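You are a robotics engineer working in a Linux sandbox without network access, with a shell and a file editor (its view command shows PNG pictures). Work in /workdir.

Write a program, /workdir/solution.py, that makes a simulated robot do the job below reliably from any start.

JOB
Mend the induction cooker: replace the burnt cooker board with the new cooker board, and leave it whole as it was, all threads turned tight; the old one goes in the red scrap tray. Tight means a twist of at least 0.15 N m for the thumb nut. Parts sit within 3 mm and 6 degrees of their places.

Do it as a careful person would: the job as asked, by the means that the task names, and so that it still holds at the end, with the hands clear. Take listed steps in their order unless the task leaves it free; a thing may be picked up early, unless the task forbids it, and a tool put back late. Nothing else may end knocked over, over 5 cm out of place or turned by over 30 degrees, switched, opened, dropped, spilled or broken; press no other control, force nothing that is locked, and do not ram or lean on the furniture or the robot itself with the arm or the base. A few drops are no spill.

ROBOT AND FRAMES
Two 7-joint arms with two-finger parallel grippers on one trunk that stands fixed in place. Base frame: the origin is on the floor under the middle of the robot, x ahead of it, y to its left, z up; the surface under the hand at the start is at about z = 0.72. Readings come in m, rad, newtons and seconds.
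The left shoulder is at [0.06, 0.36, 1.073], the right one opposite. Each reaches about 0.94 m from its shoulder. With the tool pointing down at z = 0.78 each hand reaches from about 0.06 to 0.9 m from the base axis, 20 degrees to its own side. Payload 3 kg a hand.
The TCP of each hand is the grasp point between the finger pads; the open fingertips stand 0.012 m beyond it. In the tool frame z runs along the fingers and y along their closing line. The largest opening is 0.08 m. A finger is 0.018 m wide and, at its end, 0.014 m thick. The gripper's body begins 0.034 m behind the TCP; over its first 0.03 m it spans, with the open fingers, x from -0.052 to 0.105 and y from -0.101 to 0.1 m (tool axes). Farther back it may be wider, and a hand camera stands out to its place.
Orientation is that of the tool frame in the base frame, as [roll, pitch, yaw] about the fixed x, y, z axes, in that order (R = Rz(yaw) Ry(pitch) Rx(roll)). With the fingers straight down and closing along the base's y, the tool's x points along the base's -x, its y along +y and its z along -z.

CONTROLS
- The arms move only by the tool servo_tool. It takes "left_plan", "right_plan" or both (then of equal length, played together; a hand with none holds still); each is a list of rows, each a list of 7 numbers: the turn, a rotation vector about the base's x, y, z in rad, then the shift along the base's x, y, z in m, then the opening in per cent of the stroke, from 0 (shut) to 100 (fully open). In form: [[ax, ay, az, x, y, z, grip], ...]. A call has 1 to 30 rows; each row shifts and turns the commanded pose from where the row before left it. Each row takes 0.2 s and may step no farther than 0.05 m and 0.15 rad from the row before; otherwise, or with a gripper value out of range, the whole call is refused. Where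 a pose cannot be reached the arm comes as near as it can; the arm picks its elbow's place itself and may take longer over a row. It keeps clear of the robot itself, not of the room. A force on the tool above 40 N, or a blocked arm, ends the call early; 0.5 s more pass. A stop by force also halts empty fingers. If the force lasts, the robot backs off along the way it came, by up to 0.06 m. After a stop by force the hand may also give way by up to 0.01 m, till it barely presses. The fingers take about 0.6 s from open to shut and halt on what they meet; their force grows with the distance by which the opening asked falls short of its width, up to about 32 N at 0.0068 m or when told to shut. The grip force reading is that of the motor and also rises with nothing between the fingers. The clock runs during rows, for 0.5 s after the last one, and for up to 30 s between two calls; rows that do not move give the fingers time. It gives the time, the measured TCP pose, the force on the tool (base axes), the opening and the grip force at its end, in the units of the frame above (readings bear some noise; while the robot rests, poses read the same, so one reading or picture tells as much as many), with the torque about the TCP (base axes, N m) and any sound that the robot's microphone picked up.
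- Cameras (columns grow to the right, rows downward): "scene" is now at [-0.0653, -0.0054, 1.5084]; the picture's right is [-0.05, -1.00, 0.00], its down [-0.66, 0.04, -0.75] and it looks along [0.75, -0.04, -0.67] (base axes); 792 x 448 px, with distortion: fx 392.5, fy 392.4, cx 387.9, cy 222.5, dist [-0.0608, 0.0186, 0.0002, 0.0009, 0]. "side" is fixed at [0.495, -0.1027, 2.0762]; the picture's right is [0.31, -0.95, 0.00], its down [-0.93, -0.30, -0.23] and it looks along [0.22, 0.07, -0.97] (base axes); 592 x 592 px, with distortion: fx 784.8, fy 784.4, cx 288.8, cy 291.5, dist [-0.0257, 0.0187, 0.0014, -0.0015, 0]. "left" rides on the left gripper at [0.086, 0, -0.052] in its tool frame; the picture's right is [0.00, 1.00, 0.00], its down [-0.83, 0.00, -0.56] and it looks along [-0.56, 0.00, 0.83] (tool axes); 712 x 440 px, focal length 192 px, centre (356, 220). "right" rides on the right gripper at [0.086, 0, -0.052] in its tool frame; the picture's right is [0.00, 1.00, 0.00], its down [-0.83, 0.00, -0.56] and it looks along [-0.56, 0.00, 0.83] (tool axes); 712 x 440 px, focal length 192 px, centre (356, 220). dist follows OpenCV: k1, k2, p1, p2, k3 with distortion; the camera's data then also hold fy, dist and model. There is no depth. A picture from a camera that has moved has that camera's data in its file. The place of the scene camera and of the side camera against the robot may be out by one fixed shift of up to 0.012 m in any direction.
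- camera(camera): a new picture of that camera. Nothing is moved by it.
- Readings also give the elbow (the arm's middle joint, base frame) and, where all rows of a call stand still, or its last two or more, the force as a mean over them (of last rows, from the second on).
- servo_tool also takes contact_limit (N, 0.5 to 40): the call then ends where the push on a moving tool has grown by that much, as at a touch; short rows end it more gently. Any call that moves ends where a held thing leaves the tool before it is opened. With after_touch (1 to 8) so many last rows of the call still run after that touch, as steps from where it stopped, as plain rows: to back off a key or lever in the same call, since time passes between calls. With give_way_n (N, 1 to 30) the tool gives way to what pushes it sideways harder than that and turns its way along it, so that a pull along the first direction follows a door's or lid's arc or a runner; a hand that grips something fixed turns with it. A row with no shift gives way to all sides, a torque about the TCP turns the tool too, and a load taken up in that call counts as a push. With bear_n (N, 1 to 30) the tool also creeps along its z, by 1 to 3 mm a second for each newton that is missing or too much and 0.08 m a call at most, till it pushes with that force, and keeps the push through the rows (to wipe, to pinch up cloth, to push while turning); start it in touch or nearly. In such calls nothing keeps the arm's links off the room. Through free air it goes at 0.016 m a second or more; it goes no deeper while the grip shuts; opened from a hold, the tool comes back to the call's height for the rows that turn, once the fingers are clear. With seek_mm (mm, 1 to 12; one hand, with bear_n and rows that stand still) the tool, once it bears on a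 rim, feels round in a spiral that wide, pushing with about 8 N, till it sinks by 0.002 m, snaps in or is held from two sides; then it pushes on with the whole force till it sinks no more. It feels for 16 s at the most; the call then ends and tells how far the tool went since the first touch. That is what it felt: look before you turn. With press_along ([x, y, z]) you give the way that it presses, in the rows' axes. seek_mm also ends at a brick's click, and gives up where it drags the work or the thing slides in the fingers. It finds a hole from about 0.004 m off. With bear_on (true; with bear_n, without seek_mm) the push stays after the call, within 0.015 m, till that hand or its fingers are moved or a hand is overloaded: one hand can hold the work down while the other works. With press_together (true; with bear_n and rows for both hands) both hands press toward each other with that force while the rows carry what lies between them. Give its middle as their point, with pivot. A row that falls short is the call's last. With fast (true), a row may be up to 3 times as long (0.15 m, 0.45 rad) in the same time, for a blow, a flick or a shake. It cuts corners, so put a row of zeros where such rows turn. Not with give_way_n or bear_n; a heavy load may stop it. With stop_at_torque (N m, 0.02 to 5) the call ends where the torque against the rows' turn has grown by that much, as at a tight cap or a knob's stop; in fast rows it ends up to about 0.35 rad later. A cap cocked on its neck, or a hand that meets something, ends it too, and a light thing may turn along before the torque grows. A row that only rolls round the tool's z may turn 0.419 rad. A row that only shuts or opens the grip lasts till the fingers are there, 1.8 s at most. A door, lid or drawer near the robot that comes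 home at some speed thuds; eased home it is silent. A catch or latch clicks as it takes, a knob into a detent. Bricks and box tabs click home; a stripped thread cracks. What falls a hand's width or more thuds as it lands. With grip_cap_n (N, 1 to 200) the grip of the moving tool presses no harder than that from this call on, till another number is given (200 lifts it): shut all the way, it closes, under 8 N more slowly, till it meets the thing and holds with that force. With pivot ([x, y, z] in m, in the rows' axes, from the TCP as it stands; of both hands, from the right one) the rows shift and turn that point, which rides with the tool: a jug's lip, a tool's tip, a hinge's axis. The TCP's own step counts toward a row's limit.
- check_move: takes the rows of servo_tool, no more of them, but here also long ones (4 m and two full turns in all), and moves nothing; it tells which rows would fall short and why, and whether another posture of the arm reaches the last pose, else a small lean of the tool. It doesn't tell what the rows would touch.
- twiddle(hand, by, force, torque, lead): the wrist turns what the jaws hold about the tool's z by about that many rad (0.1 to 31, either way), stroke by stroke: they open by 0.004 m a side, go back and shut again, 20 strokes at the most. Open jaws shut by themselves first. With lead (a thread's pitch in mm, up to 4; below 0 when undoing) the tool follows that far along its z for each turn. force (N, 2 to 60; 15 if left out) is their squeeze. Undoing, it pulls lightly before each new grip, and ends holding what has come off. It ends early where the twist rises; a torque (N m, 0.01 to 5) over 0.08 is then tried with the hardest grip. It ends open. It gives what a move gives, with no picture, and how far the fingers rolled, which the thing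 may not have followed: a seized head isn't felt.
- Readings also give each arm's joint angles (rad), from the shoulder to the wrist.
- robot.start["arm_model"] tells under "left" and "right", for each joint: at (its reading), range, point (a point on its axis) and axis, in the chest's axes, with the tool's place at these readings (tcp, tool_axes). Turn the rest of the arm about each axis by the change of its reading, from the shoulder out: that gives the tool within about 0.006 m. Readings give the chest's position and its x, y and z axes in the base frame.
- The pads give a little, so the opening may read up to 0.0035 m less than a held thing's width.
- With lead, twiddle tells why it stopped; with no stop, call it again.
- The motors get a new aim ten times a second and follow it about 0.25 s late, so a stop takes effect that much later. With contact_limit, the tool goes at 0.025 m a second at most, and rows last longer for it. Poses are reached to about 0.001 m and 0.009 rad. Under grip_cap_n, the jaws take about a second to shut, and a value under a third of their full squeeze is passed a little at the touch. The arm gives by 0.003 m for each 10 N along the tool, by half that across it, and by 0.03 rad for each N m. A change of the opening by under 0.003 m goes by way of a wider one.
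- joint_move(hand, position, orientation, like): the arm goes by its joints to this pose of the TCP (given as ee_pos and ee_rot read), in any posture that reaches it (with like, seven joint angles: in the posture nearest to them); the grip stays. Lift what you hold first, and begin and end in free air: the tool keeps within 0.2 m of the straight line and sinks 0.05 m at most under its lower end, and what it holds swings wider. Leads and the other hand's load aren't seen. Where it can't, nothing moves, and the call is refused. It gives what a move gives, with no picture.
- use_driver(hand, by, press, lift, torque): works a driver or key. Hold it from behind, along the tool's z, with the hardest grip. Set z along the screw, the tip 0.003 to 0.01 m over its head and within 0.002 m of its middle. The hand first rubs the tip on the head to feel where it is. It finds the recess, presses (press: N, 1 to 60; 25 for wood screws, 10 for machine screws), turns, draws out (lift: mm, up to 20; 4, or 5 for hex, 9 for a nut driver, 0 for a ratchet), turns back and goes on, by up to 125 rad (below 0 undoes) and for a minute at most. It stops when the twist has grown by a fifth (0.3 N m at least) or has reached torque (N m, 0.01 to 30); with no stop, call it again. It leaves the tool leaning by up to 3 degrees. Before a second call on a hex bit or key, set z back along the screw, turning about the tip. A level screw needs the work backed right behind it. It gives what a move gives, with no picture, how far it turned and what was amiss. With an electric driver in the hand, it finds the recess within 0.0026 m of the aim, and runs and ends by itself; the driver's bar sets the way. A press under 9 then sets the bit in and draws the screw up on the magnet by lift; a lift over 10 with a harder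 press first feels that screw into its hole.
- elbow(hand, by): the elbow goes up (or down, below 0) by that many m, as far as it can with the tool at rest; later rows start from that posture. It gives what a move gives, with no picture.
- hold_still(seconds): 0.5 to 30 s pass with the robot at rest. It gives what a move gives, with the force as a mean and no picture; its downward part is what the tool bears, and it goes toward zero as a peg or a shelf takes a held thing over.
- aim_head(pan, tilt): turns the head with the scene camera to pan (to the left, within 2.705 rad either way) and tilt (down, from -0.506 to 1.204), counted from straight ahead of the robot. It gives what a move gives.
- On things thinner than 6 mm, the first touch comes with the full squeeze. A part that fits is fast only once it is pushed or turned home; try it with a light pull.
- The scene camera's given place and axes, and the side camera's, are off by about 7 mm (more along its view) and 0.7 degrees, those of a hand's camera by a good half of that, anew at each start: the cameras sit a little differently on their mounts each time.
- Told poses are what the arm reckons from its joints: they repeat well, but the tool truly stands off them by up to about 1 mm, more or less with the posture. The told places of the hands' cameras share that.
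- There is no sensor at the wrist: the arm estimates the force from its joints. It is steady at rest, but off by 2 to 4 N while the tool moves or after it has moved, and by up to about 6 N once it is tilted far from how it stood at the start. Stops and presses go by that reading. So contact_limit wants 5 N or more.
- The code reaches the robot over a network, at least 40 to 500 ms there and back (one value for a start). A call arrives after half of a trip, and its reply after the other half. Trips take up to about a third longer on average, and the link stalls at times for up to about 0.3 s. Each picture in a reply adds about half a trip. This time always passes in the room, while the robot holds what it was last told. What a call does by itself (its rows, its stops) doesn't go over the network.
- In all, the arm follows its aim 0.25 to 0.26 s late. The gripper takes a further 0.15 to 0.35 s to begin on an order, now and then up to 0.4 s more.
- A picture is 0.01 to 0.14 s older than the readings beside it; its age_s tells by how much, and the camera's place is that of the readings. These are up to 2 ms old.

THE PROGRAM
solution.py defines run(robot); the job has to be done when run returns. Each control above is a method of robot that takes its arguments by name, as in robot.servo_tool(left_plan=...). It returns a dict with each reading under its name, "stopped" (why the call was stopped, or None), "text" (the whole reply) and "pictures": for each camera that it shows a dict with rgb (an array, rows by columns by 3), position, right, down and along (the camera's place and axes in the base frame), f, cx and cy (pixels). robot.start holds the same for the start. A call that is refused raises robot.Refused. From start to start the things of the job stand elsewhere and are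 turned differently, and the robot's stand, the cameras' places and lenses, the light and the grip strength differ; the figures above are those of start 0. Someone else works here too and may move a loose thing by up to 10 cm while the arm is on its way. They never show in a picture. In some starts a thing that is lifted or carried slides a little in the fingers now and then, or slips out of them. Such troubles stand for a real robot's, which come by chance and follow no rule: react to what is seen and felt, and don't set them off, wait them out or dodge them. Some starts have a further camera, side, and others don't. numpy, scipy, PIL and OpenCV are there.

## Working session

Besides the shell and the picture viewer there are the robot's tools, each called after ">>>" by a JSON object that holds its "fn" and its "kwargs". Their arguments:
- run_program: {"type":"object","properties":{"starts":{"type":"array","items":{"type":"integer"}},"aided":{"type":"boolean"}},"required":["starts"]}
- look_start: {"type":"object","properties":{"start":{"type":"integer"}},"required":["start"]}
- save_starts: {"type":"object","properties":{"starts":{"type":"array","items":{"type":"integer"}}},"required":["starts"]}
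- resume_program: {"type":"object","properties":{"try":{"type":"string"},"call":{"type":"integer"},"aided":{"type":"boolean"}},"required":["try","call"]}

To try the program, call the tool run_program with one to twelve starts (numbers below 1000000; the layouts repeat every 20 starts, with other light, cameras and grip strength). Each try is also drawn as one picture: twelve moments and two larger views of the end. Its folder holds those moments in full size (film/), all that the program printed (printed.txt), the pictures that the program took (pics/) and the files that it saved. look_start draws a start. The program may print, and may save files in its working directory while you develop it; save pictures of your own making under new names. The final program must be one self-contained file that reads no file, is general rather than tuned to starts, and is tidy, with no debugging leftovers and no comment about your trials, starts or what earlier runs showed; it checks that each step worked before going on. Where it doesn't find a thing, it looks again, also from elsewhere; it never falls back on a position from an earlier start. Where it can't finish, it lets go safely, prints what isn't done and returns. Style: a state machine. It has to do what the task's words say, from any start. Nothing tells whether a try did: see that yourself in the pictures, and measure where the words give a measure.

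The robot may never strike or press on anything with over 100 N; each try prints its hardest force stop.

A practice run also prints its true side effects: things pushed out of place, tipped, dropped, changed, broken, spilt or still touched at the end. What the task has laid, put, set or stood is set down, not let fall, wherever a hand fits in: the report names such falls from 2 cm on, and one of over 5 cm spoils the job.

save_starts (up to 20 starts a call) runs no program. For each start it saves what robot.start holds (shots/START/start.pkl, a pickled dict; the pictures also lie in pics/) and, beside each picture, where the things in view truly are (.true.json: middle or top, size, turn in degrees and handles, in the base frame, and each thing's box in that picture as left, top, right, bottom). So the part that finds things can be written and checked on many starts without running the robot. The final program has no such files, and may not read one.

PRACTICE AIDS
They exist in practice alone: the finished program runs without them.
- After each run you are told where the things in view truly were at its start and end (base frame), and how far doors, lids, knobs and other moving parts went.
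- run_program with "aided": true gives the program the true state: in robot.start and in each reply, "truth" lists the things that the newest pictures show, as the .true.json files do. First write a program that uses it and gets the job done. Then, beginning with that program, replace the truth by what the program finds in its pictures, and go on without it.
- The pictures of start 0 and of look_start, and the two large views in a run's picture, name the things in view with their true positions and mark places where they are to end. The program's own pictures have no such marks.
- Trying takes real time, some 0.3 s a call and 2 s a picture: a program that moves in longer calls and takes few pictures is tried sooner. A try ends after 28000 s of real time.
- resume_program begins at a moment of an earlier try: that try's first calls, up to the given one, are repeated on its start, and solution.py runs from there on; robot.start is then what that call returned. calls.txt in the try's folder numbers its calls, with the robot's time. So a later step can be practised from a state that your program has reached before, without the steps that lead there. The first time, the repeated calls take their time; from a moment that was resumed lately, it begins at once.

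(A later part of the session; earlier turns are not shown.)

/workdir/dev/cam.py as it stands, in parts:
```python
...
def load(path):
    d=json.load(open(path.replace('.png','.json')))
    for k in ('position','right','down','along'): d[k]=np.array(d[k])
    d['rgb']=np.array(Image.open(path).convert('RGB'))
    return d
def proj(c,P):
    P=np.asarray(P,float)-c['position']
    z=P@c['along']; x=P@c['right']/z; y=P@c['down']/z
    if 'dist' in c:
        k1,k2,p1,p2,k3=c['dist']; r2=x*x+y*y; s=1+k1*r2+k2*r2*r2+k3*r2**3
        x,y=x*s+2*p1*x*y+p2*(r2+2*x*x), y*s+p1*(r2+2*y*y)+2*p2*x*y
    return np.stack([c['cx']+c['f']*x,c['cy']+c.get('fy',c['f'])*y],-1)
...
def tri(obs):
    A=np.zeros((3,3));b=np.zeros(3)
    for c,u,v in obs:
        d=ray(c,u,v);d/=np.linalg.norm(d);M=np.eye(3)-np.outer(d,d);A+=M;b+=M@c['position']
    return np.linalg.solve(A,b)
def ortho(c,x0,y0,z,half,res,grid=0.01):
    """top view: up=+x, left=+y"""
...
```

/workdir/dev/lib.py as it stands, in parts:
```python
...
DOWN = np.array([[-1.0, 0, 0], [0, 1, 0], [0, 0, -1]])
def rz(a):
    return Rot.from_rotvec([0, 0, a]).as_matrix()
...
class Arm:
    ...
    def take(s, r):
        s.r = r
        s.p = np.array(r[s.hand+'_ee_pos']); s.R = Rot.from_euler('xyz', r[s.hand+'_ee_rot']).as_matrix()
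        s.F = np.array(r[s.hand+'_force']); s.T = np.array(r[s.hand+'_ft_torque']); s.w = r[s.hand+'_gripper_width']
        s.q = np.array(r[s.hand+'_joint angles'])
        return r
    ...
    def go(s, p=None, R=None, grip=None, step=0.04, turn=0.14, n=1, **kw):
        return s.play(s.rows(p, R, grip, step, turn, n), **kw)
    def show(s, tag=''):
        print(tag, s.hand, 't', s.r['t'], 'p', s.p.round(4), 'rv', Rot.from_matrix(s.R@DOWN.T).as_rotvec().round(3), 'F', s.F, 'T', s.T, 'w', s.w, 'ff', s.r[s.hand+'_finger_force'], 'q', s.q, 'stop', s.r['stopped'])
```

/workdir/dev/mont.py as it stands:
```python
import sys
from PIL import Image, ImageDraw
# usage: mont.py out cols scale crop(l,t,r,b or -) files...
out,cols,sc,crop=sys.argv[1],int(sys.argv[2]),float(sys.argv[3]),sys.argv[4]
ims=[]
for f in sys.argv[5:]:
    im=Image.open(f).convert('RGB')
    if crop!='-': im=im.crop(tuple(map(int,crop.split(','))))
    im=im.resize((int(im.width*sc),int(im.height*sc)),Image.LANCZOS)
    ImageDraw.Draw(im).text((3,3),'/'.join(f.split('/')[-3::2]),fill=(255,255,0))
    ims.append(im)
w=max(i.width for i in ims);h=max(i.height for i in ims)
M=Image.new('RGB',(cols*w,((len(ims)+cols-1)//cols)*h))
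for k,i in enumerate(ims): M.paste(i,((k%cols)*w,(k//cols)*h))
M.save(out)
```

>>> {"fn": "run_program", "kwargs": {"starts": [0], "aided": true}}

```text
start 0: the program ran to its end; ended at 20 s after 14 calls; force stops 1, the hardest at 40 N; side effects: none; picture: runs/003_start0/film.png
truly, at the start (base frame, m): new cooker board middle [0.811, -0.274, 0.744], turned -146.0 degrees; heating coil middle [0.757, 0.01, 0.769], turned -90.0 degrees; thumb nut middle [0.808, -0.069, 0.772], turned -90.0 degrees; thumb nut middle [0.808, 0.089, 0.772], turned -90.0 degrees; thumb nut middle [0.663, 0.01, 0.772], turned -90.0 degrees; burnt cooker board middle [0.815, 0.01, 0.744], turned -90.0 degrees; scrap top [0.836, 0.288, 0.724], turned -92.0 degrees; spare board pad middle [0.838, -0.24, 0.725], turned -125.0 degrees; opened induction cooker middle [0.745, 0.01, 0.745], turned -90.0 degrees; red scrap tray middle [0.836, 0.288, 0.731], turned -92.0 degrees
truly, at the end (base frame, m): new cooker board middle [0.811, -0.274, 0.744], turned -146.0 degrees; heating coil middle [0.738, 0.004, 0.769], turned -94.0 degrees; thumb nut middle [0.783, -0.078, 0.772], turned -94.0 degrees; thumb nut middle [0.795, 0.079, 0.772], turned -94.0 degrees; thumb nut middle [0.644, 0.011, 0.772], turned -94.0 degrees; burnt cooker board middle [0.796, 0.0, 0.744], turned -94.0 degrees; scrap top [0.836, 0.288, 0.724], turned -92.0 degrees; opened induction cooker middle [0.726, 0.005, 0.745], turned -94.0 degrees; spare board pad middle [0.838, -0.24, 0.725], turned -125.0 degrees; red scrap tray middle [0.836, 0.288, 0.731], turned -92.0 degrees
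<class 'list'>
 right t 3.7 p [ 0.7005 -0.1086  0.8004] rv [-0.006  0.005 -0.004] F [-1.4 -0.6  0.5] T [-0.11 -0.05 -0.04] w 0.0 ff 24.0 q [ 0.297  0.792  0.089  1.614 -0.098  0.747  0.436] stop None
STOPPED stopped in row 12 (right hand): the force on the tool passed its limit at 40 N (the readings are from after the stop); the commanded pose is now the measured one
rim touch right t 6.7 p [ 0.7006 -0.109   0.7623] rv [ 0.002 -0.002  0.004] F [0.  0.2 0.9] T [-0.11  0.06 -0.01] w 0.014 ff 0.1 q [ 0.298  0.866  0.086  1.597 -0.101  0.679  0.428] stop stopped in row 12 (right hand): the force on the tool passed its limit at 40 N (the readings are from after the stop); the commanded pose is now the measured one
 right t 11.4 p [ 0.7007 -0.1092  0.7513] rv [-0.004  0.004 -0.004] F [0.1 0.7 0.6] T [-0.04  0.06  0.06] w 0.032 ff 0.0 q [ 0.304  0.892  0.079  1.58  -0.101  0.679  0.435] stop None
grip right t 12.7 p [ 0.7005 -0.1091  0.7503] rv [-0.002  0.004 -0.002] F [0.4 2.3 0.8] T [-0.07  0.21  0.15] w 0.003 ff 31.8 q [ 0.304  0.894  0.08   1.58  -0.101  0.677  0.433] stop None
pull right t 16.8 p [ 0.6725 -0.1099  0.7505] rv [-0.002  0.    -0.025] F [ 8.5  0.4 -0.5] T [-0.05  0.08 -0.52] w 0.0037 ff 31.7 q [ 0.318  0.826  0.073  1.714 -0.099  0.607  0.475] stop None
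    new cooker board [0.811, -0.274, 0.744] -146.0 0 [0.73, 0.758]
    heating coil [0.738, 0.004, 0.769] -94.0 0 [0.758, 0.779]
    thumb nut [0.783, -0.078, 0.772] -94.0 0 [0.764, 0.779]
    thumb nut [0.795, 0.079, 0.772] -94.0 0 [0.764, 0.779]
    thumb nut [0.644, 0.011, 0.772] -94.0 0 [0.764, 0.779]
    burnt cooker board [0.796, 0.0, 0.744] -94.0 0 [0.73, 0.758]
    scrap None -92.0 None None
    opened induction cooker [0.726, 0.005, 0.745] -94.0 0 [0.72, 0.771]
    spare board pad [0.838, -0.24, 0.725] -125.0 0 [0.72, 0.73]
    red scrap tray [0.836, 0.288, 0.731] -92.0 0 [0.72, 0.742]
    new cooker board [0.811, -0.274, 0.744] -146.0 0 [0.73, 0.758]
    heating coil [0.738, 0.004, 0.769] -94.0 0 [0.758, 0.779]
    thumb nut [0.783, -0.078, 0.772] -94.0 0 [0.764, 0.779]
    thumb nut [0.795, 0.079, 0.772] -94.0 0 [0.764, 0.779]
    thumb nut [0.644, 0.011, 0.772] -94.0 0 [0.764, 0.779]
    burnt cooker board [0.796, 0.0, 0.744] -94.0 0 [0.73, 0.758]
    scrap None -92.0 None None
    opened induction cooker [0.726, 0.005, 0.745] -94.0 0 [0.72, 0.771]
    spare board pad [0.838, -0.24, 0.725] -125.0 0 [0.72, 0.73]
    red scrap tray [0.836, 0.288, 0.731] -92.0 0 [0.72, 0.742]
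```

```bash
cd /workdir; cat >> dev/lib.py <<'EOF'

def truth(r, names=None):
    for t in r['truth']:
        if names is None or t['name'] in names: print('   ',t['name'],t.get('centre'),t['yaw'],t.get('tilt'),t.get('foot_top_z'))
def things(r, name):
    return [t for t in r['truth'] if t['name']==name]
def extra(r):
    return [l for l in r['text'].split('\n') if not l.startswith(('left_','right_','chest','head','t:'))]
EOF
cat > dev/e3.py <<'EOF'
def run(robot):
    L = Arm(robot,'left'); A = Arm(robot,'right')
    A.take(L.go([0.55,0.36,1.0], DOWN))
    A.go([0.663,0.01,0.80],DOWN,grip=45); A.show(); robot.camera(camera='right')
    A.go([0.663,0.01,0.779],DOWN,step=0.005,contact_limit=8); A.show(); robot.camera(camera='right')
    for k in range(3):
        r=A.take(robot.twiddle(hand='right',by=-31,force=20,torque=0.6,lead=-1.0)); A.show('tw'); print(extra(r), [k for k in r if not k.startswith(('left_','right_'))])
        truth(robot.camera(camera='right'),['thumb nut','opened induction cooker'])
        if A.w<0.024: break
EOF
cat dev/lib.py dev/e3.py > solution.py
```

```text
(no output)
```

>>> {"fn": "run_program", "kwargs": {"starts": [0], "aided": true}}

```text
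start 0: the program ran to its end; ended at 174 s after 11 calls; force stops 0; side effects: ic nut3 is still touched; picture: runs/004_start0/film.png
truly, at the start (base frame, m): new cooker board middle [0.811, -0.274, 0.744], turned -146.0 degrees; heating coil middle [0.757, 0.01, 0.769], turned -90.0 degrees; thumb nut middle [0.808, -0.069, 0.772], turned -90.0 degrees; thumb nut middle [0.808, 0.089, 0.772], turned -90.0 degrees; thumb nut middle [0.663, 0.01, 0.772], turned -90.0 degrees; burnt cooker board middle [0.815, 0.01, 0.744], turned -90.0 degrees; scrap top [0.836, 0.288, 0.724], turned -92.0 degrees; spare board pad middle [0.838, -0.24, 0.725], turned -125.0 degrees; opened induction cooker middle [0.745, 0.01, 0.745], turned -90.0 degrees; red scrap tray middle [0.836, 0.288, 0.731], turned -92.0 degrees
truly, at the end (base frame, m): new cooker board middle [0.811, -0.274, 0.744], turned -146.0 degrees; heating coil middle [0.757, 0.01, 0.769], turned -90.0 degrees; thumb nut middle [0.808, -0.069, 0.772], turned -90.0 degrees; thumb nut middle [0.808, 0.089, 0.772], turned -90.0 degrees; thumb nut middle [0.662, 0.01, 0.783], turned -39.0 degrees; burnt cooker board middle [0.815, 0.01, 0.744], turned -90.0 degrees; scrap top [0.836, 0.288, 0.724], turned -92.0 degrees; opened induction cooker middle [0.745, 0.01, 0.745], turned -90.0 degrees; spare board pad middle [0.838, -0.24, 0.725], turned -125.0 degrees; red scrap tray middle [0.836, 0.288, 0.731], turned -92.0 degrees
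 right t 4.1 p [0.663  0.0109 0.8   ] rv [-0.004  0.005 -0.004] F [-1.  -0.6  1.3] T [-0.06 -0.04  0.08] w 0.0365 ff 0.1 q [ 0.45   0.852  0.124  1.506 -0.131  0.798  0.628] stop None
 right t 6.2 p [0.6634 0.0097 0.7795] rv [-0.002 -0.005  0.006] F [-0.5  0.6  1.1] T [-0.17  0.03  0.  ] w 0.0365 ff 0.0 q [ 0.452  0.887  0.119  1.506 -0.14   0.754  0.623] stop None
tw right t 71.1 p [0.6629 0.01   0.7827] rv [-1.000e-03  1.200e-02 -1.915e+00] F [-0.4  0.8  0. ] T [-0.16  0.02  0.01] w 0.0348 ff 0.0 q [-0.01   1.065  0.728  1.463 -0.799  0.929 -3.419] stop None
['fingers rolled: -16.93', 'strokes: 6'] ['stopped', 'text', 't', 'chest position', 'chest axes', 'head pan, tilt', 'fingers rolled', 'strokes', 'truth', 'pictures']
    thumb nut [0.808, -0.069, 0.772] -90.0 0 [0.764, 0.779]
    thumb nut [0.808, 0.089, 0.772] -90.0 0 [0.764, 0.779]
    thumb nut [0.663, 0.01, 0.774] 158.0 0 [0.767, 0.782]
    opened induction cooker [0.745, 0.01, 0.745] -90.0 0 [0.72, 0.771]
tw right t 143.2 p [0.6625 0.0096 0.7859] rv [-1.000e-03  2.000e-03 -1.903e+00] F [-0.9  0.  -0.1] T [-0.05 -0.06  0.05] w 0.0345 ff 0.1 q [ 2.000e-03  1.045e+00  7.090e-01  1.468e+00 -7.800e-01  9.250e-01
 -3.435e+00] stop None
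['fingers rolled: -15.708', 'strokes: 6'] ['stopped', 'text', 't', 'chest position', 'chest axes', 'head pan, tilt', 'fingers rolled', 'strokes', 'truth', 'pictures']
    thumb nut [0.808, -0.069, 0.772] -90.0 0 [0.764, 0.779]
    thumb nut [0.808, 0.089, 0.772] -90.0 0 [0.764, 0.779]
    thumb nut [0.663, 0.01, 0.777] -27.0 0 [0.77, 0.784]
    opened induction cooker [0.745, 0.01, 0.745] -90.0 0 [0.72, 0.771]
tw right t 174.0 p [0.6624 0.01   0.7918] rv [-0.009  0.003 -2.074] F [-1.6  0.9 -0.8] T [-0.15 -0.13  0.08] w 0.0215 ff 18.5 q [ 0.017  1.025  0.689  1.47  -0.745  0.93  -3.279] stop it has come off its thread and is still held
['fingers rolled: -6.109', 'strokes: 3', 'stopped: it has come off its thread and is still held'] ['stopped', 'text', 't', 'chest position', 'chest axes', 'head pan, tilt', 'fingers rolled', 'strokes', 'truth', 'pictures']
    thumb nut [0.808, -0.069, 0.772] -90.0 0 [0.764, 0.779]
    thumb nut [0.808, 0.089, 0.772] -90.0 0 [0.764, 0.779]
    thumb nut [0.662, 0.01, 0.783] -39.0 0 [0.776, 0.791]
    opened induction cooker [0.745, 0.01, 0.745] -90.0 0 [0.72, 0.771]
```

```bash
cd /workdir; P=runs/004_start0/pics; ls $P | grep png; cat runs/004_start0/calls.txt; python3 dev/mont.py dev/a.png 2 3 230,170,490,380 $(ls $P/*_right.png | sed -n '2p;3p;5p;6p')
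```

```text
000_left.png
000_right.png
000_scene.png
000_side.png
003_right.png
006_right.png
009_right.png
012_right.png
015_right.png
1 1.4 s servo_tool
2 4.1 s servo_tool
3 4.3 s camera
4 6.2 s servo_tool
5 6.4 s camera
6 71.1 s twiddle
7 71.3 s camera
8 143.2 s twiddle
9 143.4 s camera
10 174.0 s twiddle
11 174.2 s camera
```

View /workdir/dev/a.png

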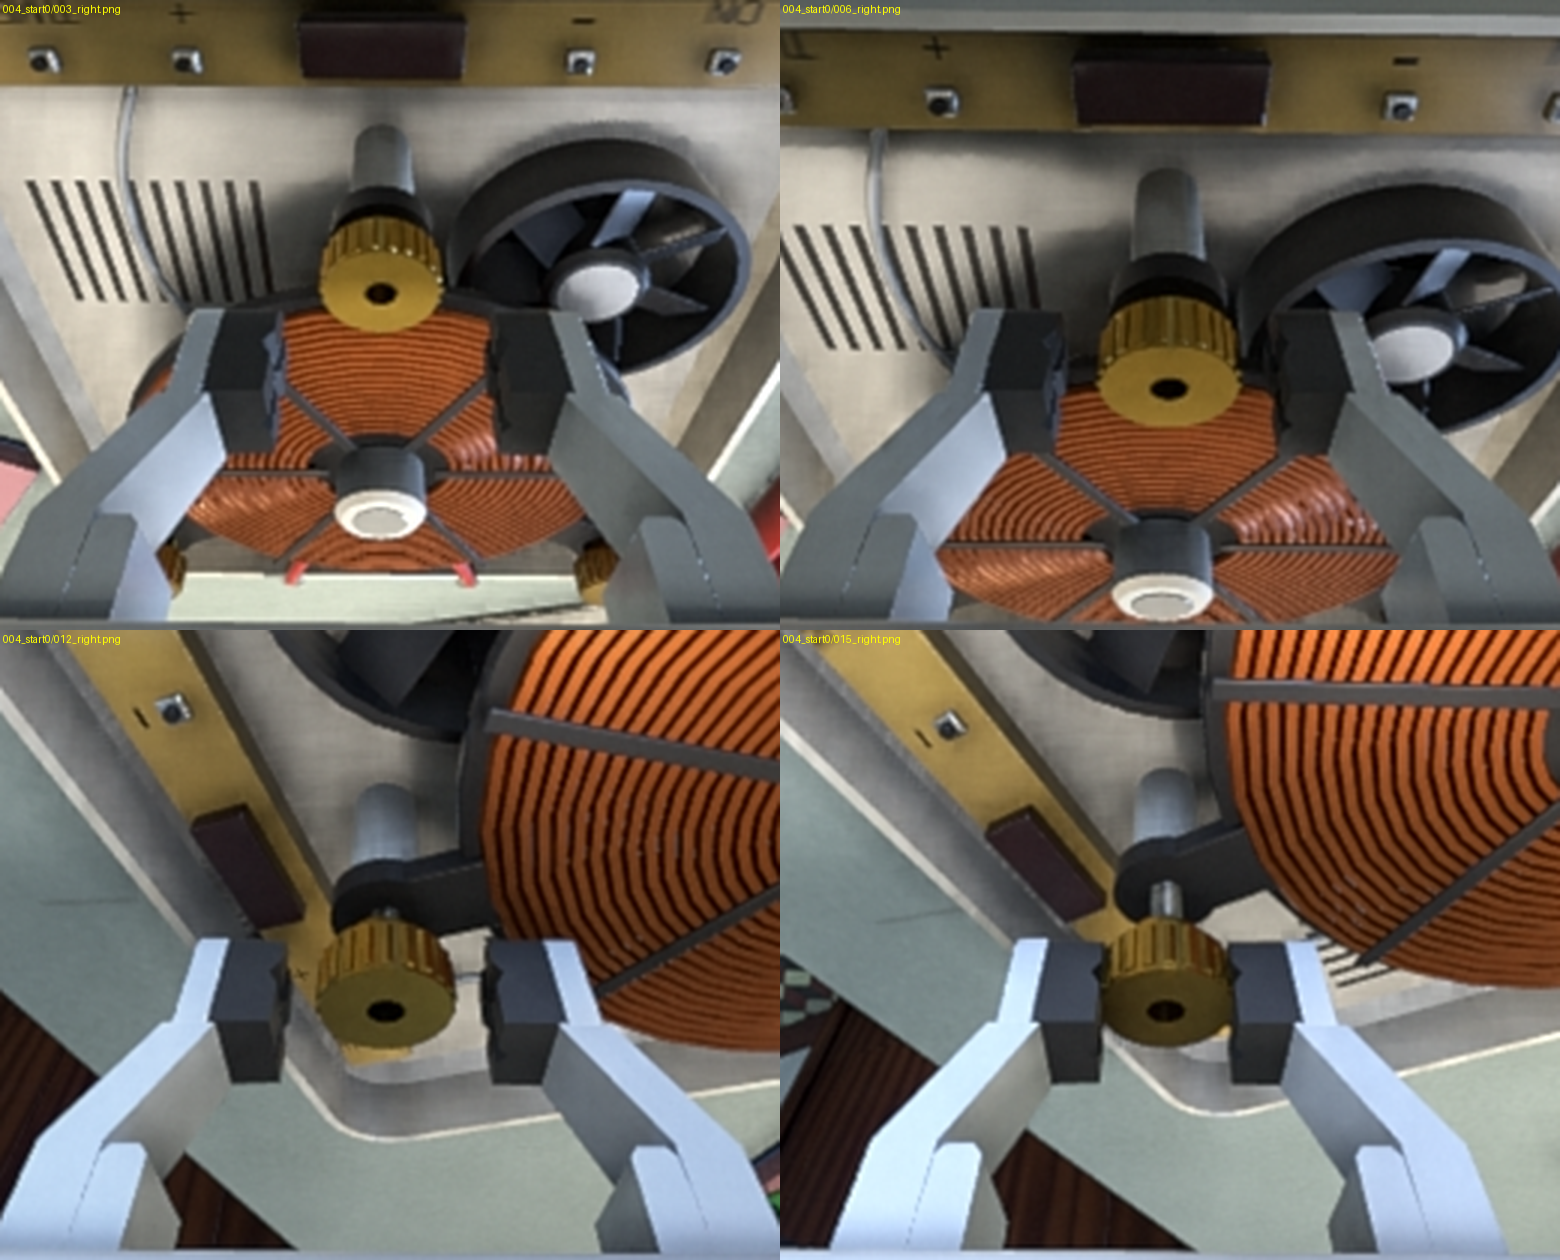

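```bash
cd /workdir/dev; cat >> cam.py <<'EOF'
def ortho2(c,p0,yaw,z,hx,hy,res,grid=0.01,Rm=None):
    """object view: right=+X obj, up=+Y obj"""
    nx=int(2*hx/res); ny=int(2*hy/res)
    gx=(np.arange(nx)-(nx-1)/2)*res; gy=-(np.arange(ny)-(ny-1)/2)*res
    X,Y=np.meshgrid(gx,gy); cs,sn=np.cos(yaw),np.sin(yaw)
    P=np.stack([p0[0]+cs*X-sn*Y,p0[1]+sn*X+cs*Y,0*X+z],-1)
    uv=proj(c,P).astype(np.float32)
    im=cv2.remap(c['rgb'],uv[...,0],uv[...,1],cv2.INTER_CUBIC)
    if grid:
        for i in range(-int(hx/grid),int(hx/grid)+1):
            q=int(round(i*grid/res+(nx-1)/2)); cv2.putText(im,'%d'%round(i*grid*1000),(q-10,ny-4),0,0.35,(0,255,255),1)
            for j in range(-int(hy/grid),int(hy/grid)+1):
                r=int(round(-j*grid/res+(ny-1)/2)); cv2.circle(im,(q,r),1,(0,255,255),-1)
                if i==0: cv2.putText(im,'%d'%round(j*grid*1000),(2,r+4),0,0.35,(0,255,255),1)
    return im
def save(ims,path,cols=2):
    h=max(i.shape[0] for i in ims); w=max(i.shape[1] for i in ims)
    M=np.zeros((h*((len(ims)+cols-1)//cols),w*cols,3),np.uint8)
    for k,i in enumerate(ims): M[(k//cols)*h:(k//cols)*h+i.shape[0],(k%cols)*w:(k%cols)*w+i.shape[1]]=i
    Image.fromarray(M).save(path)
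EOF
python3 -c "
from cam import *
P='../runs/002_start0/pics/'
ims=[]
for i in (20,22):
    c=load(P+'%03d_right.png'%i); c['position']=c['position']+[0,0,0.003]
    for z in (0.732,0.758): ims.append(ortho2(c,[0.811,-0.274],np.radians(-146),z,0.08,0.06,0.0002))
save(ims,'a.png')
"
```

```text
(no output)
```

View /workdir/dev/a.png

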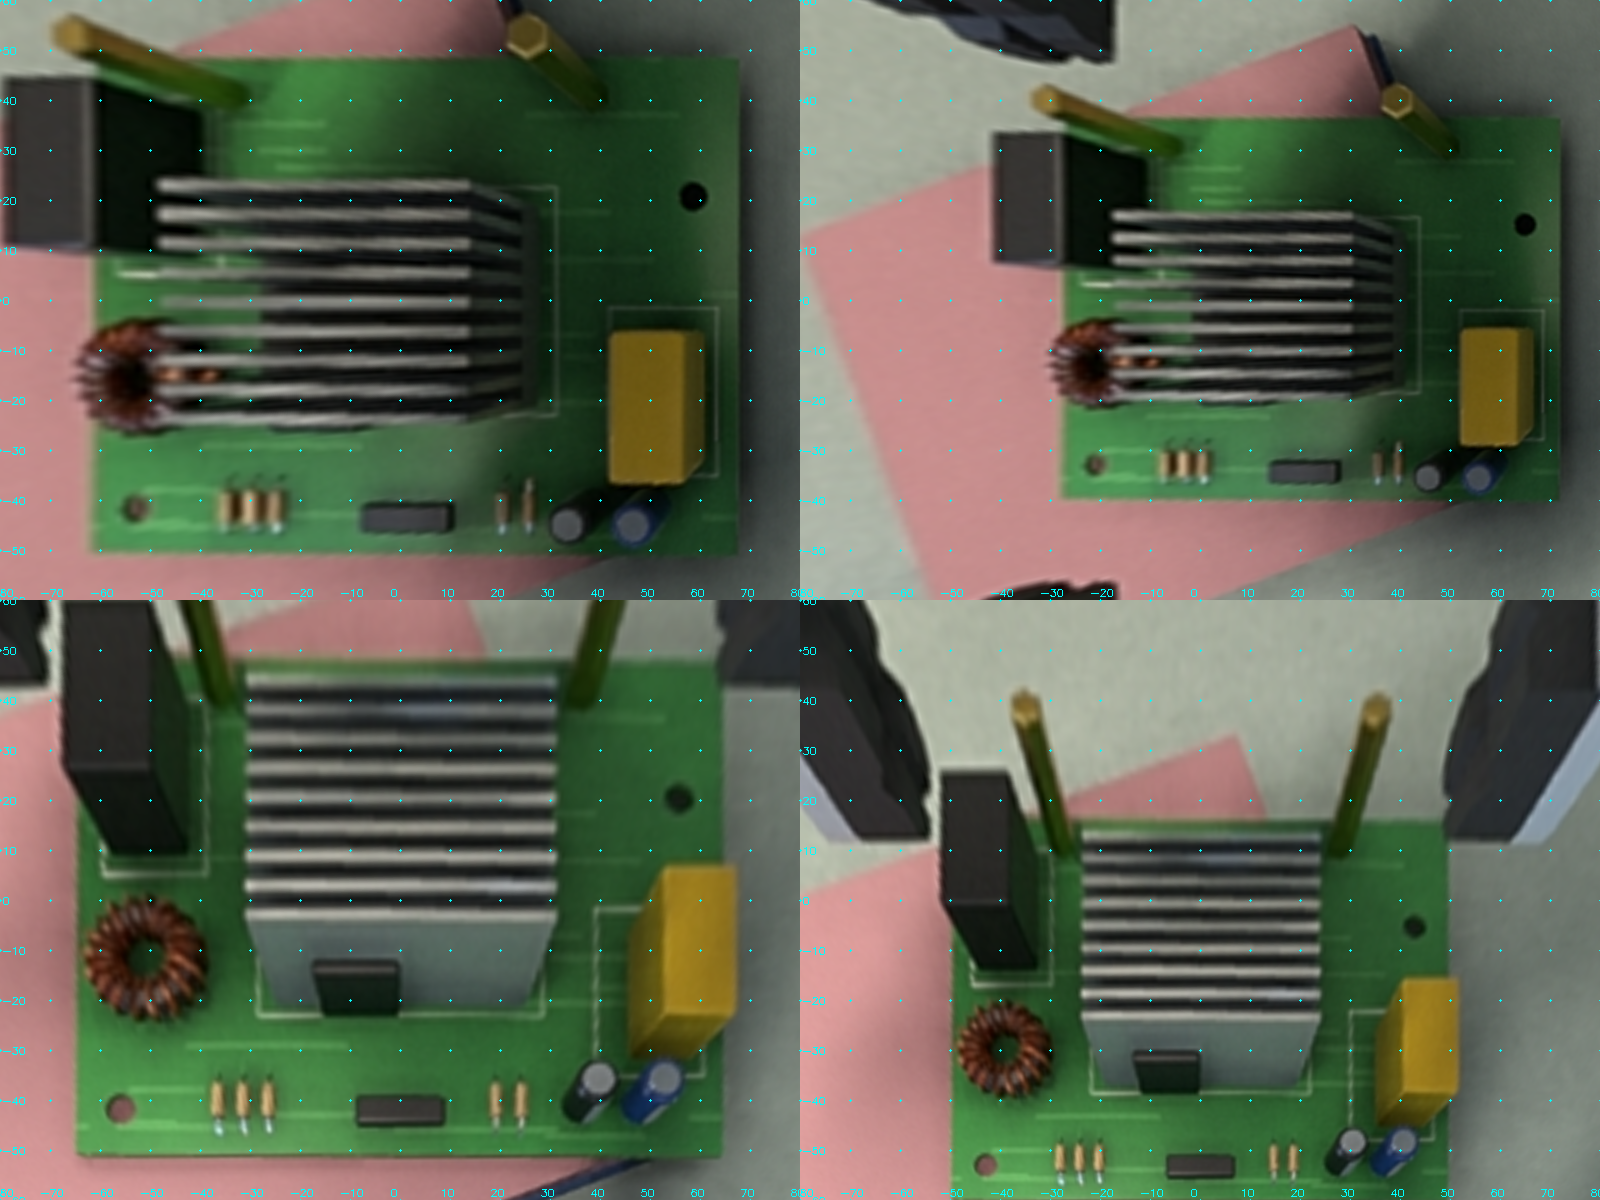

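```bash
cd /workdir/dev; python3 -c "
from cam import *
P='../runs/002_start0/pics/'
c6,c8,c10,c13,c27=[load(P+'%03d_right.png'%i) for i in (6,8,10,13,27)]
for c in (c6,c8,c10,c13,c27): c['position']=c['position']+[0,0,0.003]
def px(x,y,ox,oy): return (x-ox)/2+130-0.25,(y-oy)/2+30-0.25
print('btn',tri([(c10,*px(242,949,0,700)),(c13,*px(1838,757,940,700))]))
print('btn',tri([(c10,*px(331,949,0,700)),(c13,*px(1800,878,940,700))]))
print('btn',tri([(c10,*px(672,950,0,700)),(c13,*px(1718,1137,940,700))]))
save([ortho(c10,0.745,0.01,0.75,0.15,0.00035),ortho(c13,0.745,0.01,0.766,0.15,0.00035)],'a.png')
"
```

```text
btn [ 0.63044132 -0.06577179  0.73730221]
btn [ 0.63049676 -0.03383005  0.73763276]
btn [0.63105779 0.08659106 0.73799398]
```

View /workdir/dev/a.png

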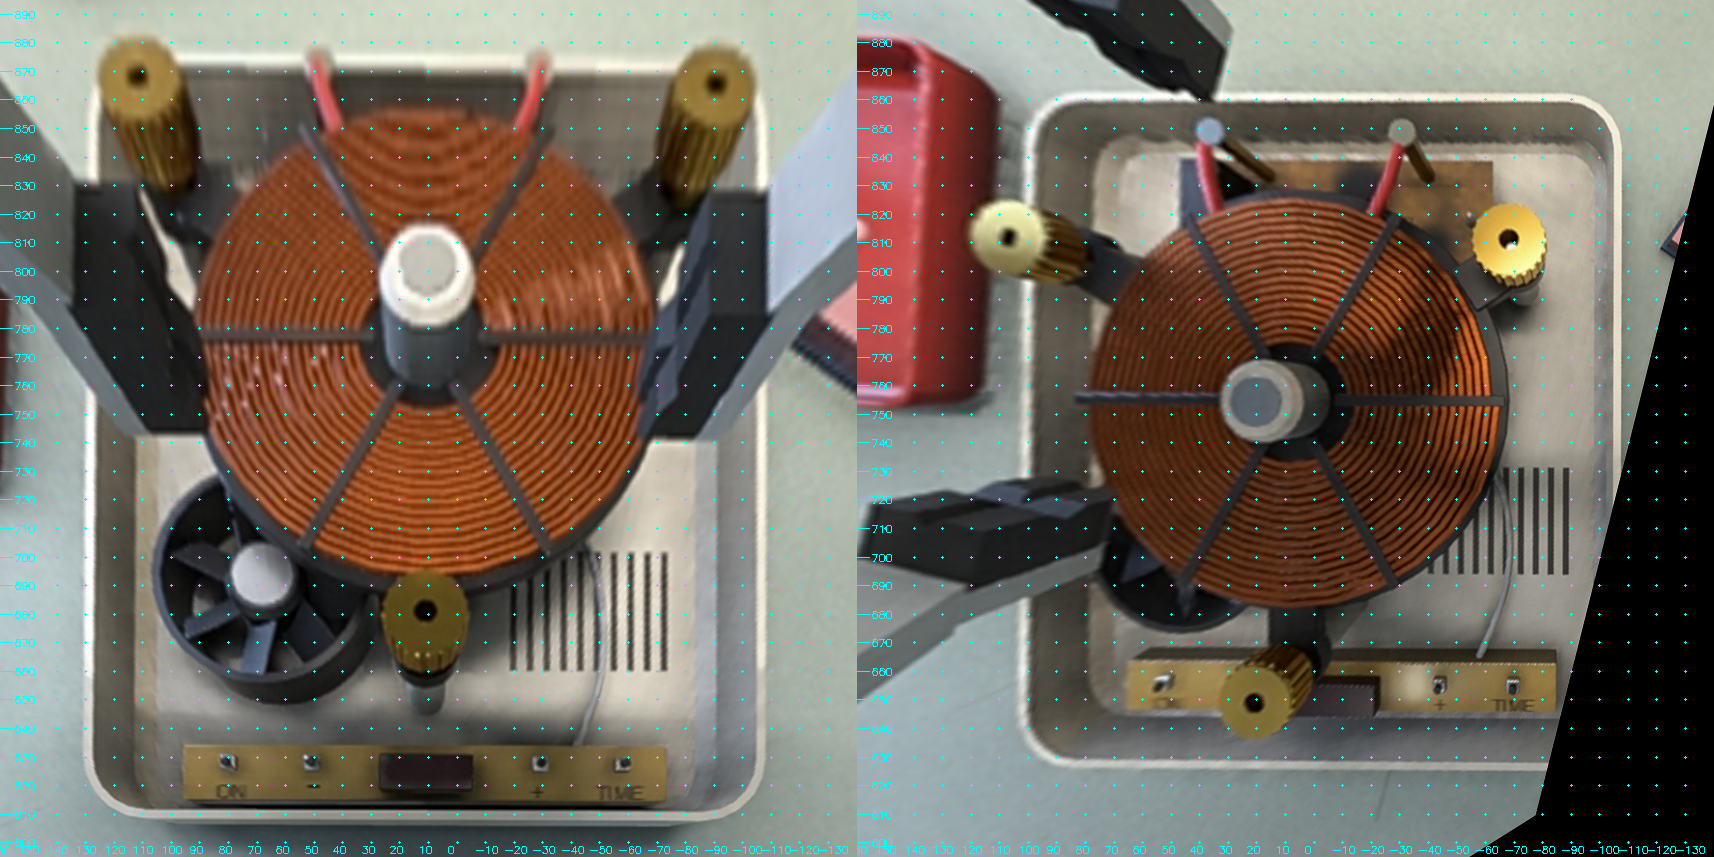

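```bash
cd /workdir; cat > dev/e4.py <<'EOF'
def survey(robot,A,c,tag):
    """pictures around a point for later model building"""
    for yaw,dz,off in [(0,0.13,0.03),(1.3,0.11,0.03),(-1.3,0.11,0.03),(0,0.09,-0.02)]:
        R=rz(yaw)@DOWN
        p=np.array([c[0],c[1],0.72+dz])-R[:,0]*off
        A.go(p,R); r=robot.camera(camera=A.hand); print('survey',tag,A.hand,r['pictures'][A.hand]['position'])
def run(robot):
    L = Arm(robot,'left'); A = Arm(robot,'right')
    HL=[0.5,0.38,0.95]; HR=[0.5,-0.38,0.95]
    A.take(L.go(HL, DOWN))
    R=rz(np.pi/2)@DOWN
    A.go([0.6115,0.01,0.80],R,grip=25); robot.camera(camera='right')
    A.go([0.6115,0.01,0.762],R); A.go([0.6115,0.01,0.754],R,step=0.001,contact_limit=8); A.go(grip=0); A.show('grip'); robot.camera(camera='right')
    A.go(A.p+[-0.08,0,0],step=0.004); A.show('pull')
    A.go(grip=25); A.go(A.p+[0,0,0.08]); r=robot.camera(camera='right'); truth(r)
    c=things(r,'opened induction cooker')[0]['centre']
    survey(robot,A,c,'whole')
    r=robot.camera(camera='scene')
    nuts=sorted([t['centre'] for t in things(robot.camera(camera='right'),'thumb nut')],key=lambda p:p[1]); print(nuts)
    for H,n,spot in [(A,nuts[0],[0.56,-0.20]),(A,nuts[1],[0.56,-0.27]),(L,nuts[2],[0.56,0.20])]:
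        if H is L:
            A.go(A.p+[0,0,0.1]); L.take(A.go(HR,DOWN)); L.go([0.65,0.1,0.9]); survey(robot,L,c,'two off')
        H.go([n[0],n[1],0.83],DOWN,grip=45); H.go([n[0],n[1],0.795],DOWN); robot.camera(camera=H.hand)
        H.go([n[0],n[1],0.779],DOWN,step=0.002,contact_limit=8); H.show(); robot.camera(camera=H.hand)
        for k in range(5):
            r=H.take(robot.twiddle(hand=H.hand,by=-31,force=20,torque=0.6,lead=-1.0)); H.show('tw'); print(extra(r))
            if r['stopped']: break
        H.grip=0
        truth(robot.camera(camera=H.hand),['thumb nut'])
        H.go(H.p+[0,0,0.02]); H.show(); robot.camera(camera=H.hand)
        H.go(spot+[0.81],DOWN);H.go(spot+[0.745],DOWN); robot.camera(camera=H.hand)
        H.go(spot+[0.73],DOWN,step=0.0007,contact_limit=5); H.show('set')
        H.go(grip=45); robot.camera(camera=H.hand); H.go(H.p+[0,0,0.03]); truth(robot.camera(camera=H.hand),['thumb nut'])
        H.go(H.p+[0,0,0.06]); robot.camera(camera=H.hand)
EOF
cat dev/lib.py dev/e4.py > solution.py
```

```text
(no output)
```

>>> {"fn": "run_program", "kwargs": {"starts": [0], "aided": true}}

```text
start 0: the program ran to its end; ended at 474 s after 99 calls; force stops 0; side effects: ic base was pushed out of place; picture: runs/005_start0/film.png
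truly, at the start (base frame, m): new cooker board middle [0.811, -0.274, 0.744], turned -146.0 degrees; heating coil middle [0.757, 0.01, 0.769], turned -90.0 degrees; thumb nut middle [0.808, -0.069, 0.772], turned -90.0 degrees; thumb nut middle [0.808, 0.089, 0.772], turned -90.0 degrees; thumb nut middle [0.663, 0.01, 0.772], turned -90.0 degrees; burnt cooker board middle [0.815, 0.01, 0.744], turned -90.0 degrees; scrap top [0.836, 0.288, 0.724], turned -92.0 degrees; spare board pad middle [0.838, -0.24, 0.725], turned -125.0 degrees; opened induction cooker middle [0.745, 0.01, 0.745], turned -90.0 degrees; red scrap tray middle [0.836, 0.288, 0.731], turned -92.0 degrees
truly, at the end (base frame, m): new cooker board middle [0.811, -0.274, 0.744], turned -146.0 degrees; heating coil middle [0.68, 0.008, 0.769], turned -91.0 degrees; thumb nut middle [0.784, -0.181, 0.727], turned 171.0 degrees; thumb nut middle [0.56, 0.2, 0.727], turned -108.0 degrees; thumb nut middle [0.586, 0.009, 0.772], turned -91.0 degrees; burnt cooker board middle [0.738, 0.007, 0.744], turned -91.0 degrees; scrap top [0.836, 0.288, 0.724], turned -92.0 degrees; opened induction cooker middle [0.668, 0.008, 0.745], turned -91.0 degrees; spare board pad middle [0.838, -0.24, 0.725], turned -125.0 degrees; red scrap tray middle [0.836, 0.288, 0.731], turned -92.0 degrees
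opped in row 2 (right hand): the arm was blocked; the commanded pose is now the measured one
survey two off left [0.6111 0.0086 0.9018]
survey two off left [ 0.6525 -0.0468  0.8813]
survey two off left [0.6021 0.0419 0.8815]
survey two off left [0.5627 0.0084 0.862 ]
 left t 284.5 p [0.732  0.085  0.7786] rv [0.002 0.002 0.006] F [ 1.3 -0.1  0.9] T [ 0.09  0.22 -0.36] w 0.036 ff 0.0 q [ 0.309  0.948  0.101  1.389 -0.115  0.815  0.454] stop None
tw left t 358.4 p [0.732  0.085  0.7814] rv [-0.008  0.009  1.573] F [-0.5 -0.4 -2.6] T [ 0.05 -0.02 -0.29] w 0.035 ff 0.0 q [ 0.572  0.953 -0.239  1.396  0.281  0.822  1.812] stop None
['hardest press of base, trunk or arm so far: 46 N', 'stops so far: 7', 'fingers rolled: -17.279', 'strokes: 7']
tw left t 430.2 p [0.7317 0.0849 0.7845] rv [-0.011  0.008  1.578] F [-0.9  1.5 -1. ] T [-0.28 -0.11 -0.25] w 0.0345 ff 0.1 q [ 0.583  0.948 -0.253  1.401  0.297  0.824  1.808] stop None
['hardest press of base, trunk or arm so far: 46 N', 'stops so far: 7', 'fingers rolled: -15.708', 'strokes: 6']
tw left t 460.6 p [0.7323 0.0858 0.7902] rv [-0.015  0.004  1.586] F [-0.3  1.1 -4.8] T [-0.04 -0.03 -0.3 ] w 0.021 ff 18.7 q [ 0.588  0.935 -0.26   1.412  0.297  0.82   1.813] stop it has come off its thread and is still held
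['hardest press of base, trunk or arm so far: 46 N', 'stops so far: 7', 'fingers rolled: -6.283', 'strokes: 3', 'stopped: it has come off its thread and is still held']
    thumb nut [0.784, -0.181, 0.727] 171.0 180 [0.72, 0.734]
    thumb nut [0.732, 0.086, 0.782] -18.0 1 [0.775, 0.79]
    thumb nut [0.586, 0.009, 0.772] -91.0 0 [0.764, 0.779]
 left t 461.7 p [0.7321 0.0865 0.8102] rv [-0.014  0.003  1.586] F [-0.9  0.1 -3.2] T [ 0.02 -0.26 -0.31] w 0.0208 ff 31.2 q [ 0.595  0.897 -0.269  1.426  0.29   0.846  1.817] stop None
STOPPED stopped in row 16 (left hand): the force on the tool changed by as much as was asked; the commanded pose now lies on the row's line, as far along as the tool got
set left t 470.3 p [0.5594 0.2002 0.7351] rv [ 0.006 -0.002 -0.004] F [ 0.4 -1.4 -0.1] T [-0.03 -0.03 -0.21] w 0.0208 ff 31.5 q [ 0.318  0.604 -0.007  2.246 -0.009  0.291  0.316] stop stopped in row 16 (left hand): the force on the tool changed by as much as was asked; the commanded pose now lies on the row's line, as far along as the tool got
    thumb nut [0.784, -0.181, 0.727] 171.0 180 [0.72, 0.734]
    thumb nut [0.56, 0.2, 0.727] -108.0 0 [0.72, 0.734]
    thumb nut [0.586, 0.009, 0.772] -91.0 0 [0.764, 0.779]
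```

```bash
cd /workdir; cut -c1-330 runs/005_start0/printed.txt | head -70
```

```text
grip right t 9.4 p [0.6112 0.01   0.7543] rv [-0.     0.003  1.568] F [ 0.  -0.2  1. ] T [0.04 0.24 0.08] w 0.003 ff 32.0 q [ 0.333  0.85   0.278  1.695 -0.351  0.648 -0.764] stop None
pull right t 14.4 p [0.5343 0.0094 0.7547] rv [-0.003  0.     1.557] F [ 8.  -0.3  0.5] T [-0.03  0.22 -0.08] w 0.003 ff 32.0 q [ 0.374  0.714  0.274  1.969 -0.377  0.508 -0.642] stop None
    new cooker board [0.811, -0.274, 0.744] -146.0 0 [0.73, 0.758]
    heating coil [0.68, 0.007, 0.769] -91.0 0 [0.758, 0.779]
    thumb nut [0.73, -0.072, 0.772] -91.0 0 [0.764, 0.779]
    thumb nut [0.732, 0.085, 0.772] -91.0 0 [0.764, 0.779]
    thumb nut [0.586, 0.009, 0.772] -91.0 0 [0.764, 0.779]
    burnt cooker board [0.739, 0.007, 0.744] -91.0 0 [0.73, 0.758]
    scrap None -92.0 None None
    opened induction cooker [0.668, 0.008, 0.745] -91.0 0 [0.72, 0.771]
    spare board pad [0.838, -0.24, 0.725] -125.0 0 [0.72, 0.73]
    red scrap tray [0.836, 0.288, 0.731] -92.0 0 [0.72, 0.742]
survey whole right [0.6112 0.0079 0.9018]
survey whole right [ 0.6534 -0.047   0.8815]
survey whole right [0.6521 0.0624 0.8828]
survey whole right [0.5606 0.0075 0.8602]
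[[0.73, -0.072, 0.772], [0.586, 0.009, 0.772], [0.732, 0.085, 0.772]]
 right t 37.0 p [ 0.73   -0.0722  0.7796] rv [0.002 0.004 0.002] F [-1.2  1.   1.2] T [-0.17 -0.17  0.06] w 0.036 ff 0.0 q [ 0.386  0.951  0.024  1.372 -0.024  0.82   0.415] stop None
tw right t 102.2 p [ 0.7301 -0.0718  0.782 ] rv [ 0.013 -0.016 -2.271] F [0.6 1.  0.7] T [-0.25  0.07  0.02] w 0.0348 ff 0.0 q [-0.047  1.075  0.627  1.353 -0.714  0.932 -3.257] stop None
['fingers rolled: -16.581', 'strokes: 6']
tw right t 174.6 p [ 0.7292 -0.0722  0.7853] rv [ 0.027 -0.012 -2.097] F [-0.9  1.4  0.4] T [-0.16 -0.06  0.04] w 0.0345 ff 0.1 q [-0.068  1.068  0.646  1.374 -0.733  0.918 -3.421] stop None
['fingers rolled: -15.882', 'strokes: 6']
tw right t 205.2 p [ 0.729  -0.0716  0.7908] rv [ 0.025 -0.005 -2.091] F [-0.1  1.9 -1.2] T [-0.2  -0.02 -0.03] w 0.021 ff 18.5 q [-0.075  1.061  0.656  1.377 -0.728  0.927 -3.43 ] stop it has come off its thread and is still held
['fingers rolled: -6.283', 'strokes: 3', 'stopped: it has come off its thread and is still held']
    thumb nut [0.729, -0.072, 0.782] -47.0 1 [0.775, 0.79]
    thumb nut [0.732, 0.086, 0.772] -91.0 0 [0.764, 0.779]
    thumb nut [0.586, 0.009, 0.772] -91.0 0 [0.764, 0.779]
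 right t 206.4 p [ 0.7282 -0.0715  0.8109] rv [ 0.025 -0.005 -2.091] F [-0.5  1.1 -0.7] T [-0.18  0.02  0.05] w 0.0208 ff 31.1 q [-0.087  1.025  0.672  1.396 -0.712  0.948 -3.433] stop None
STOPPED stopped in row 19 (right hand): the arm was blocked (forearm on something outside); the commanded pose is now the measured one
set right t 228.0 p [ 0.7012 -0.1805  0.8262] rv [ 0.11  -0.101 -1.662] F [ 0.7 -1.1  0.9] T [-0.01  0.2  -0.02] w 0.0208 ff 31.1 q [-0.761  1.456  1.388  1.749 -1.602  1.297 -3.625] stop stopped in row 19 (right hand): the arm was blocked (forearm on something outside); the commanded pose is now the measured one
    thumb nut [0.784, -0.181, 0.727] 171.0 180 [0.72, 0.734]
    thumb nut [0.732, 0.086, 0.772] -91.0 0 [0.764, 0.779]
    thumb nut [0.586, 0.009, 0.772] -91.0 0 [0.764, 0.779]
 right t 252.0 p [ 0.6751 -0.1646  0.896 ] rv [ 0.144 -0.163 -1.561] F [ 0.3 -0.6  0.3] T [0.01 0.15 0.14] w 0.0357 ff 0.1 q [-0.822  1.459  1.545  1.885 -1.649  1.428 -3.641] stop None
tw right t 255.7 p [ 0.6751 -0.165   0.8956] rv [ 0.141 -0.163 -1.564] F [0.5 0.1 0.1] T [-0.05  0.16  0.09] w 0.0 ff 9.2 q [-0.822  1.459  1.545  1.883 -1.649  1.429 -3.639] stop the jaws are shut, and hold nothing
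['the right forearm leant on something, up to 8 N', 'hardest press of base, trunk or arm so far: 46 N', 'stops so far: 1', 'fingers rolled: 0.0', 'strokes: 0', 'stopped: the jaws are shut, and hold nothing']
    thumb nut [0.784, -0.181, 0.727] 171.0 180 [0.72, 0.734]
    thumb nut [0.732, 0.086, 0.772] -91.0 0 [0.764, 0.779]
    thumb nut [0.586, 0.009, 0.772] -91.0 0 [0.764, 0.779]
STOPPED stopped in row 1 (right hand): the arm was blocked; the commanded pose is now the measured one
 right t 257.0 p [ 0.6748 -0.1645  0.8969] rv [ 0.141 -0.163 -1.564] F [1.  1.1 0. ] T [-0.17  0.2   0.06] w 0.0 ff 9.3 q [-0.822  1.45   1.543  1.887 -1.642  1.426 -3.637] stop stopped in row 1 (right hand): the arm was blocked; the commanded pose is now the measured one
STOPPED stopped in row 2 (right hand): the arm was blocked; the commanded pose is now the measured one
STOPPED stopped in row 2 (right hand): the arm was blocked; the commanded pose is now the measured one
STOPPED stopped in row 2 (right hand): the arm was blocked; the commanded pose is now the measured one
set right t 260.6 p [ 0.6719 -0.1607  0.8937] rv [ 0.142 -0.162 -1.555] F [0.5 0.8 0.8] T [-0.14  0.11  0.05] w 0.0 ff 8.7 q [-0.817  1.415  1.517  1.89  -1.618  1.389 -3.634] stop stopped in row 2 (right hand): the arm was blocked; the commanded pose is now the measured one
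STOPPED stopped in row 1 (right hand): the arm was blocked; the commanded pose is now the measured one
    thumb nut [0.784, -0.181, 0.727] 171.0 180 [0.72, 0.734]
    thumb nut [0.732, 0.086, 0.772] -91.0 0 [0.764, 0.779]
    thumb nut [0.586, 0.009, 0.772] -91.0 0 [0.764, 0.779]
STOPPED stopped in row 2 (right hand): the arm was blocked; the commanded pose is now the measured one
survey two off left [0.6111 0.0086 0.9018]
survey two off left [ 0.6525 -0.0468  0.8813]
survey two off left [0.6021 0.0419 0.8815]
survey two off left [0.5627 0.0084 0.862 ]
 left t 284.5 p [0.732  0.085  0.7786] rv [0.002 0.002 0.006] F [ 1.3 -0.1  0.9] T [ 0.09  0.22 -0.36] w 0.036 ff 0.0 q [ 0.309  0.948  0.101  1.389 -0.115  0.815  0.454] stop None
tw left t 358.4 p [0.732  0.085  0.7814] rv [-0.008  0.009  1.573] F [-0.5 -0.4 -2.6] T [ 0.05 -0.02 -0.29] w 0.035 ff 0.0 q [ 0.572  0.953 -0.239  1.396  0.281  0.822  1.812] stop None
['hardest press of base, trunk or arm so far: 46 N', 'stops so far: 7', 'fingers rolled: -17.279', 'strokes: 7']
tw left t 430.2 p [0.7317 0.0849 0.7845] rv [-0.011  0.008  1.578] F [-0.9  1.5 -1. ] T [-0.28 -0.11 -0.25] w 0.0345 ff 0.1 q [ 0.583  0.948 -0.253  1.401  0.297  0.824  1.808] stop None
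['hardest press of base, trunk or arm so far: 46 N', 'stops so far: 7', 'fingers rolled: -15.708', 'strokes: 6']
tw left t 460.6 p [0.7323 0.0858 0.7902] rv [-0.015  0.004  1.586] F [-0.3  1.1 -4.8] T [-0.04 -0.03 -0.3 ] w 0.021 ff 18.7 q [ 0.588  0.935 -0.26   1.412  0.297  0.82   1.813] stop it has come off its thread and is still held
['hardest press of base, trunk or arm so far: 46 N', 'stops so far: 7', 'fingers rolled: -6.283', 'strokes: 3', 'stopped: it has come off its thread and is still held']
    thumb nut [0.784, -0.181, 0.727] 171.0 180 [0.72, 0.734]
    thumb nut [0.732, 0.086, 0.782] -18.0 1 [0.775, 0.79]
    thumb nut [0.586, 0.009, 0.772] -91.0 0 [0.764, 0.779]
 left t 461.7 p [0.7321 0.0865 0.8102] rv [-0.014  0.003  1.586] F [-0.9  0.1 -3.2] T [ 0.02 -0.26 -0.31] w 0.0208 ff 31.2 q [ 0.595  0.897 -0.269  1.426  0.29   0.846  1.817] stop None
STOPPED stopped in row 16 (left hand): the force on the tool changed by as much as was asked; the commanded pose now lies on the row's line, as far along as the tool got
set left t 470.3 p [0.5594 0.2002 0.7351] rv [ 0.006 -0.002 -0.004] F [ 0.4 -1.4 -0.1] T [-0.03 -0.03 -0.21] w 0.0208 ff 31.5 q [ 0.318  0.604 -0.007  2.246 -0.009  0.291  0.316] stop stopped in row 16 (left hand): the force on the tool changed by as much as was asked; the commanded pose now lies on the row's line, as far along 
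    thumb nut [0.784, -0.181, 0.727] 171.0 180 [0.72, 0.734]
    thumb nut [0.56, 0.2, 0.727] -108.0 0 [0.72, 0.734]
    thumb nut [0.586, 0.009, 0.772] -91.0 0 [0.764, 0.779]
```

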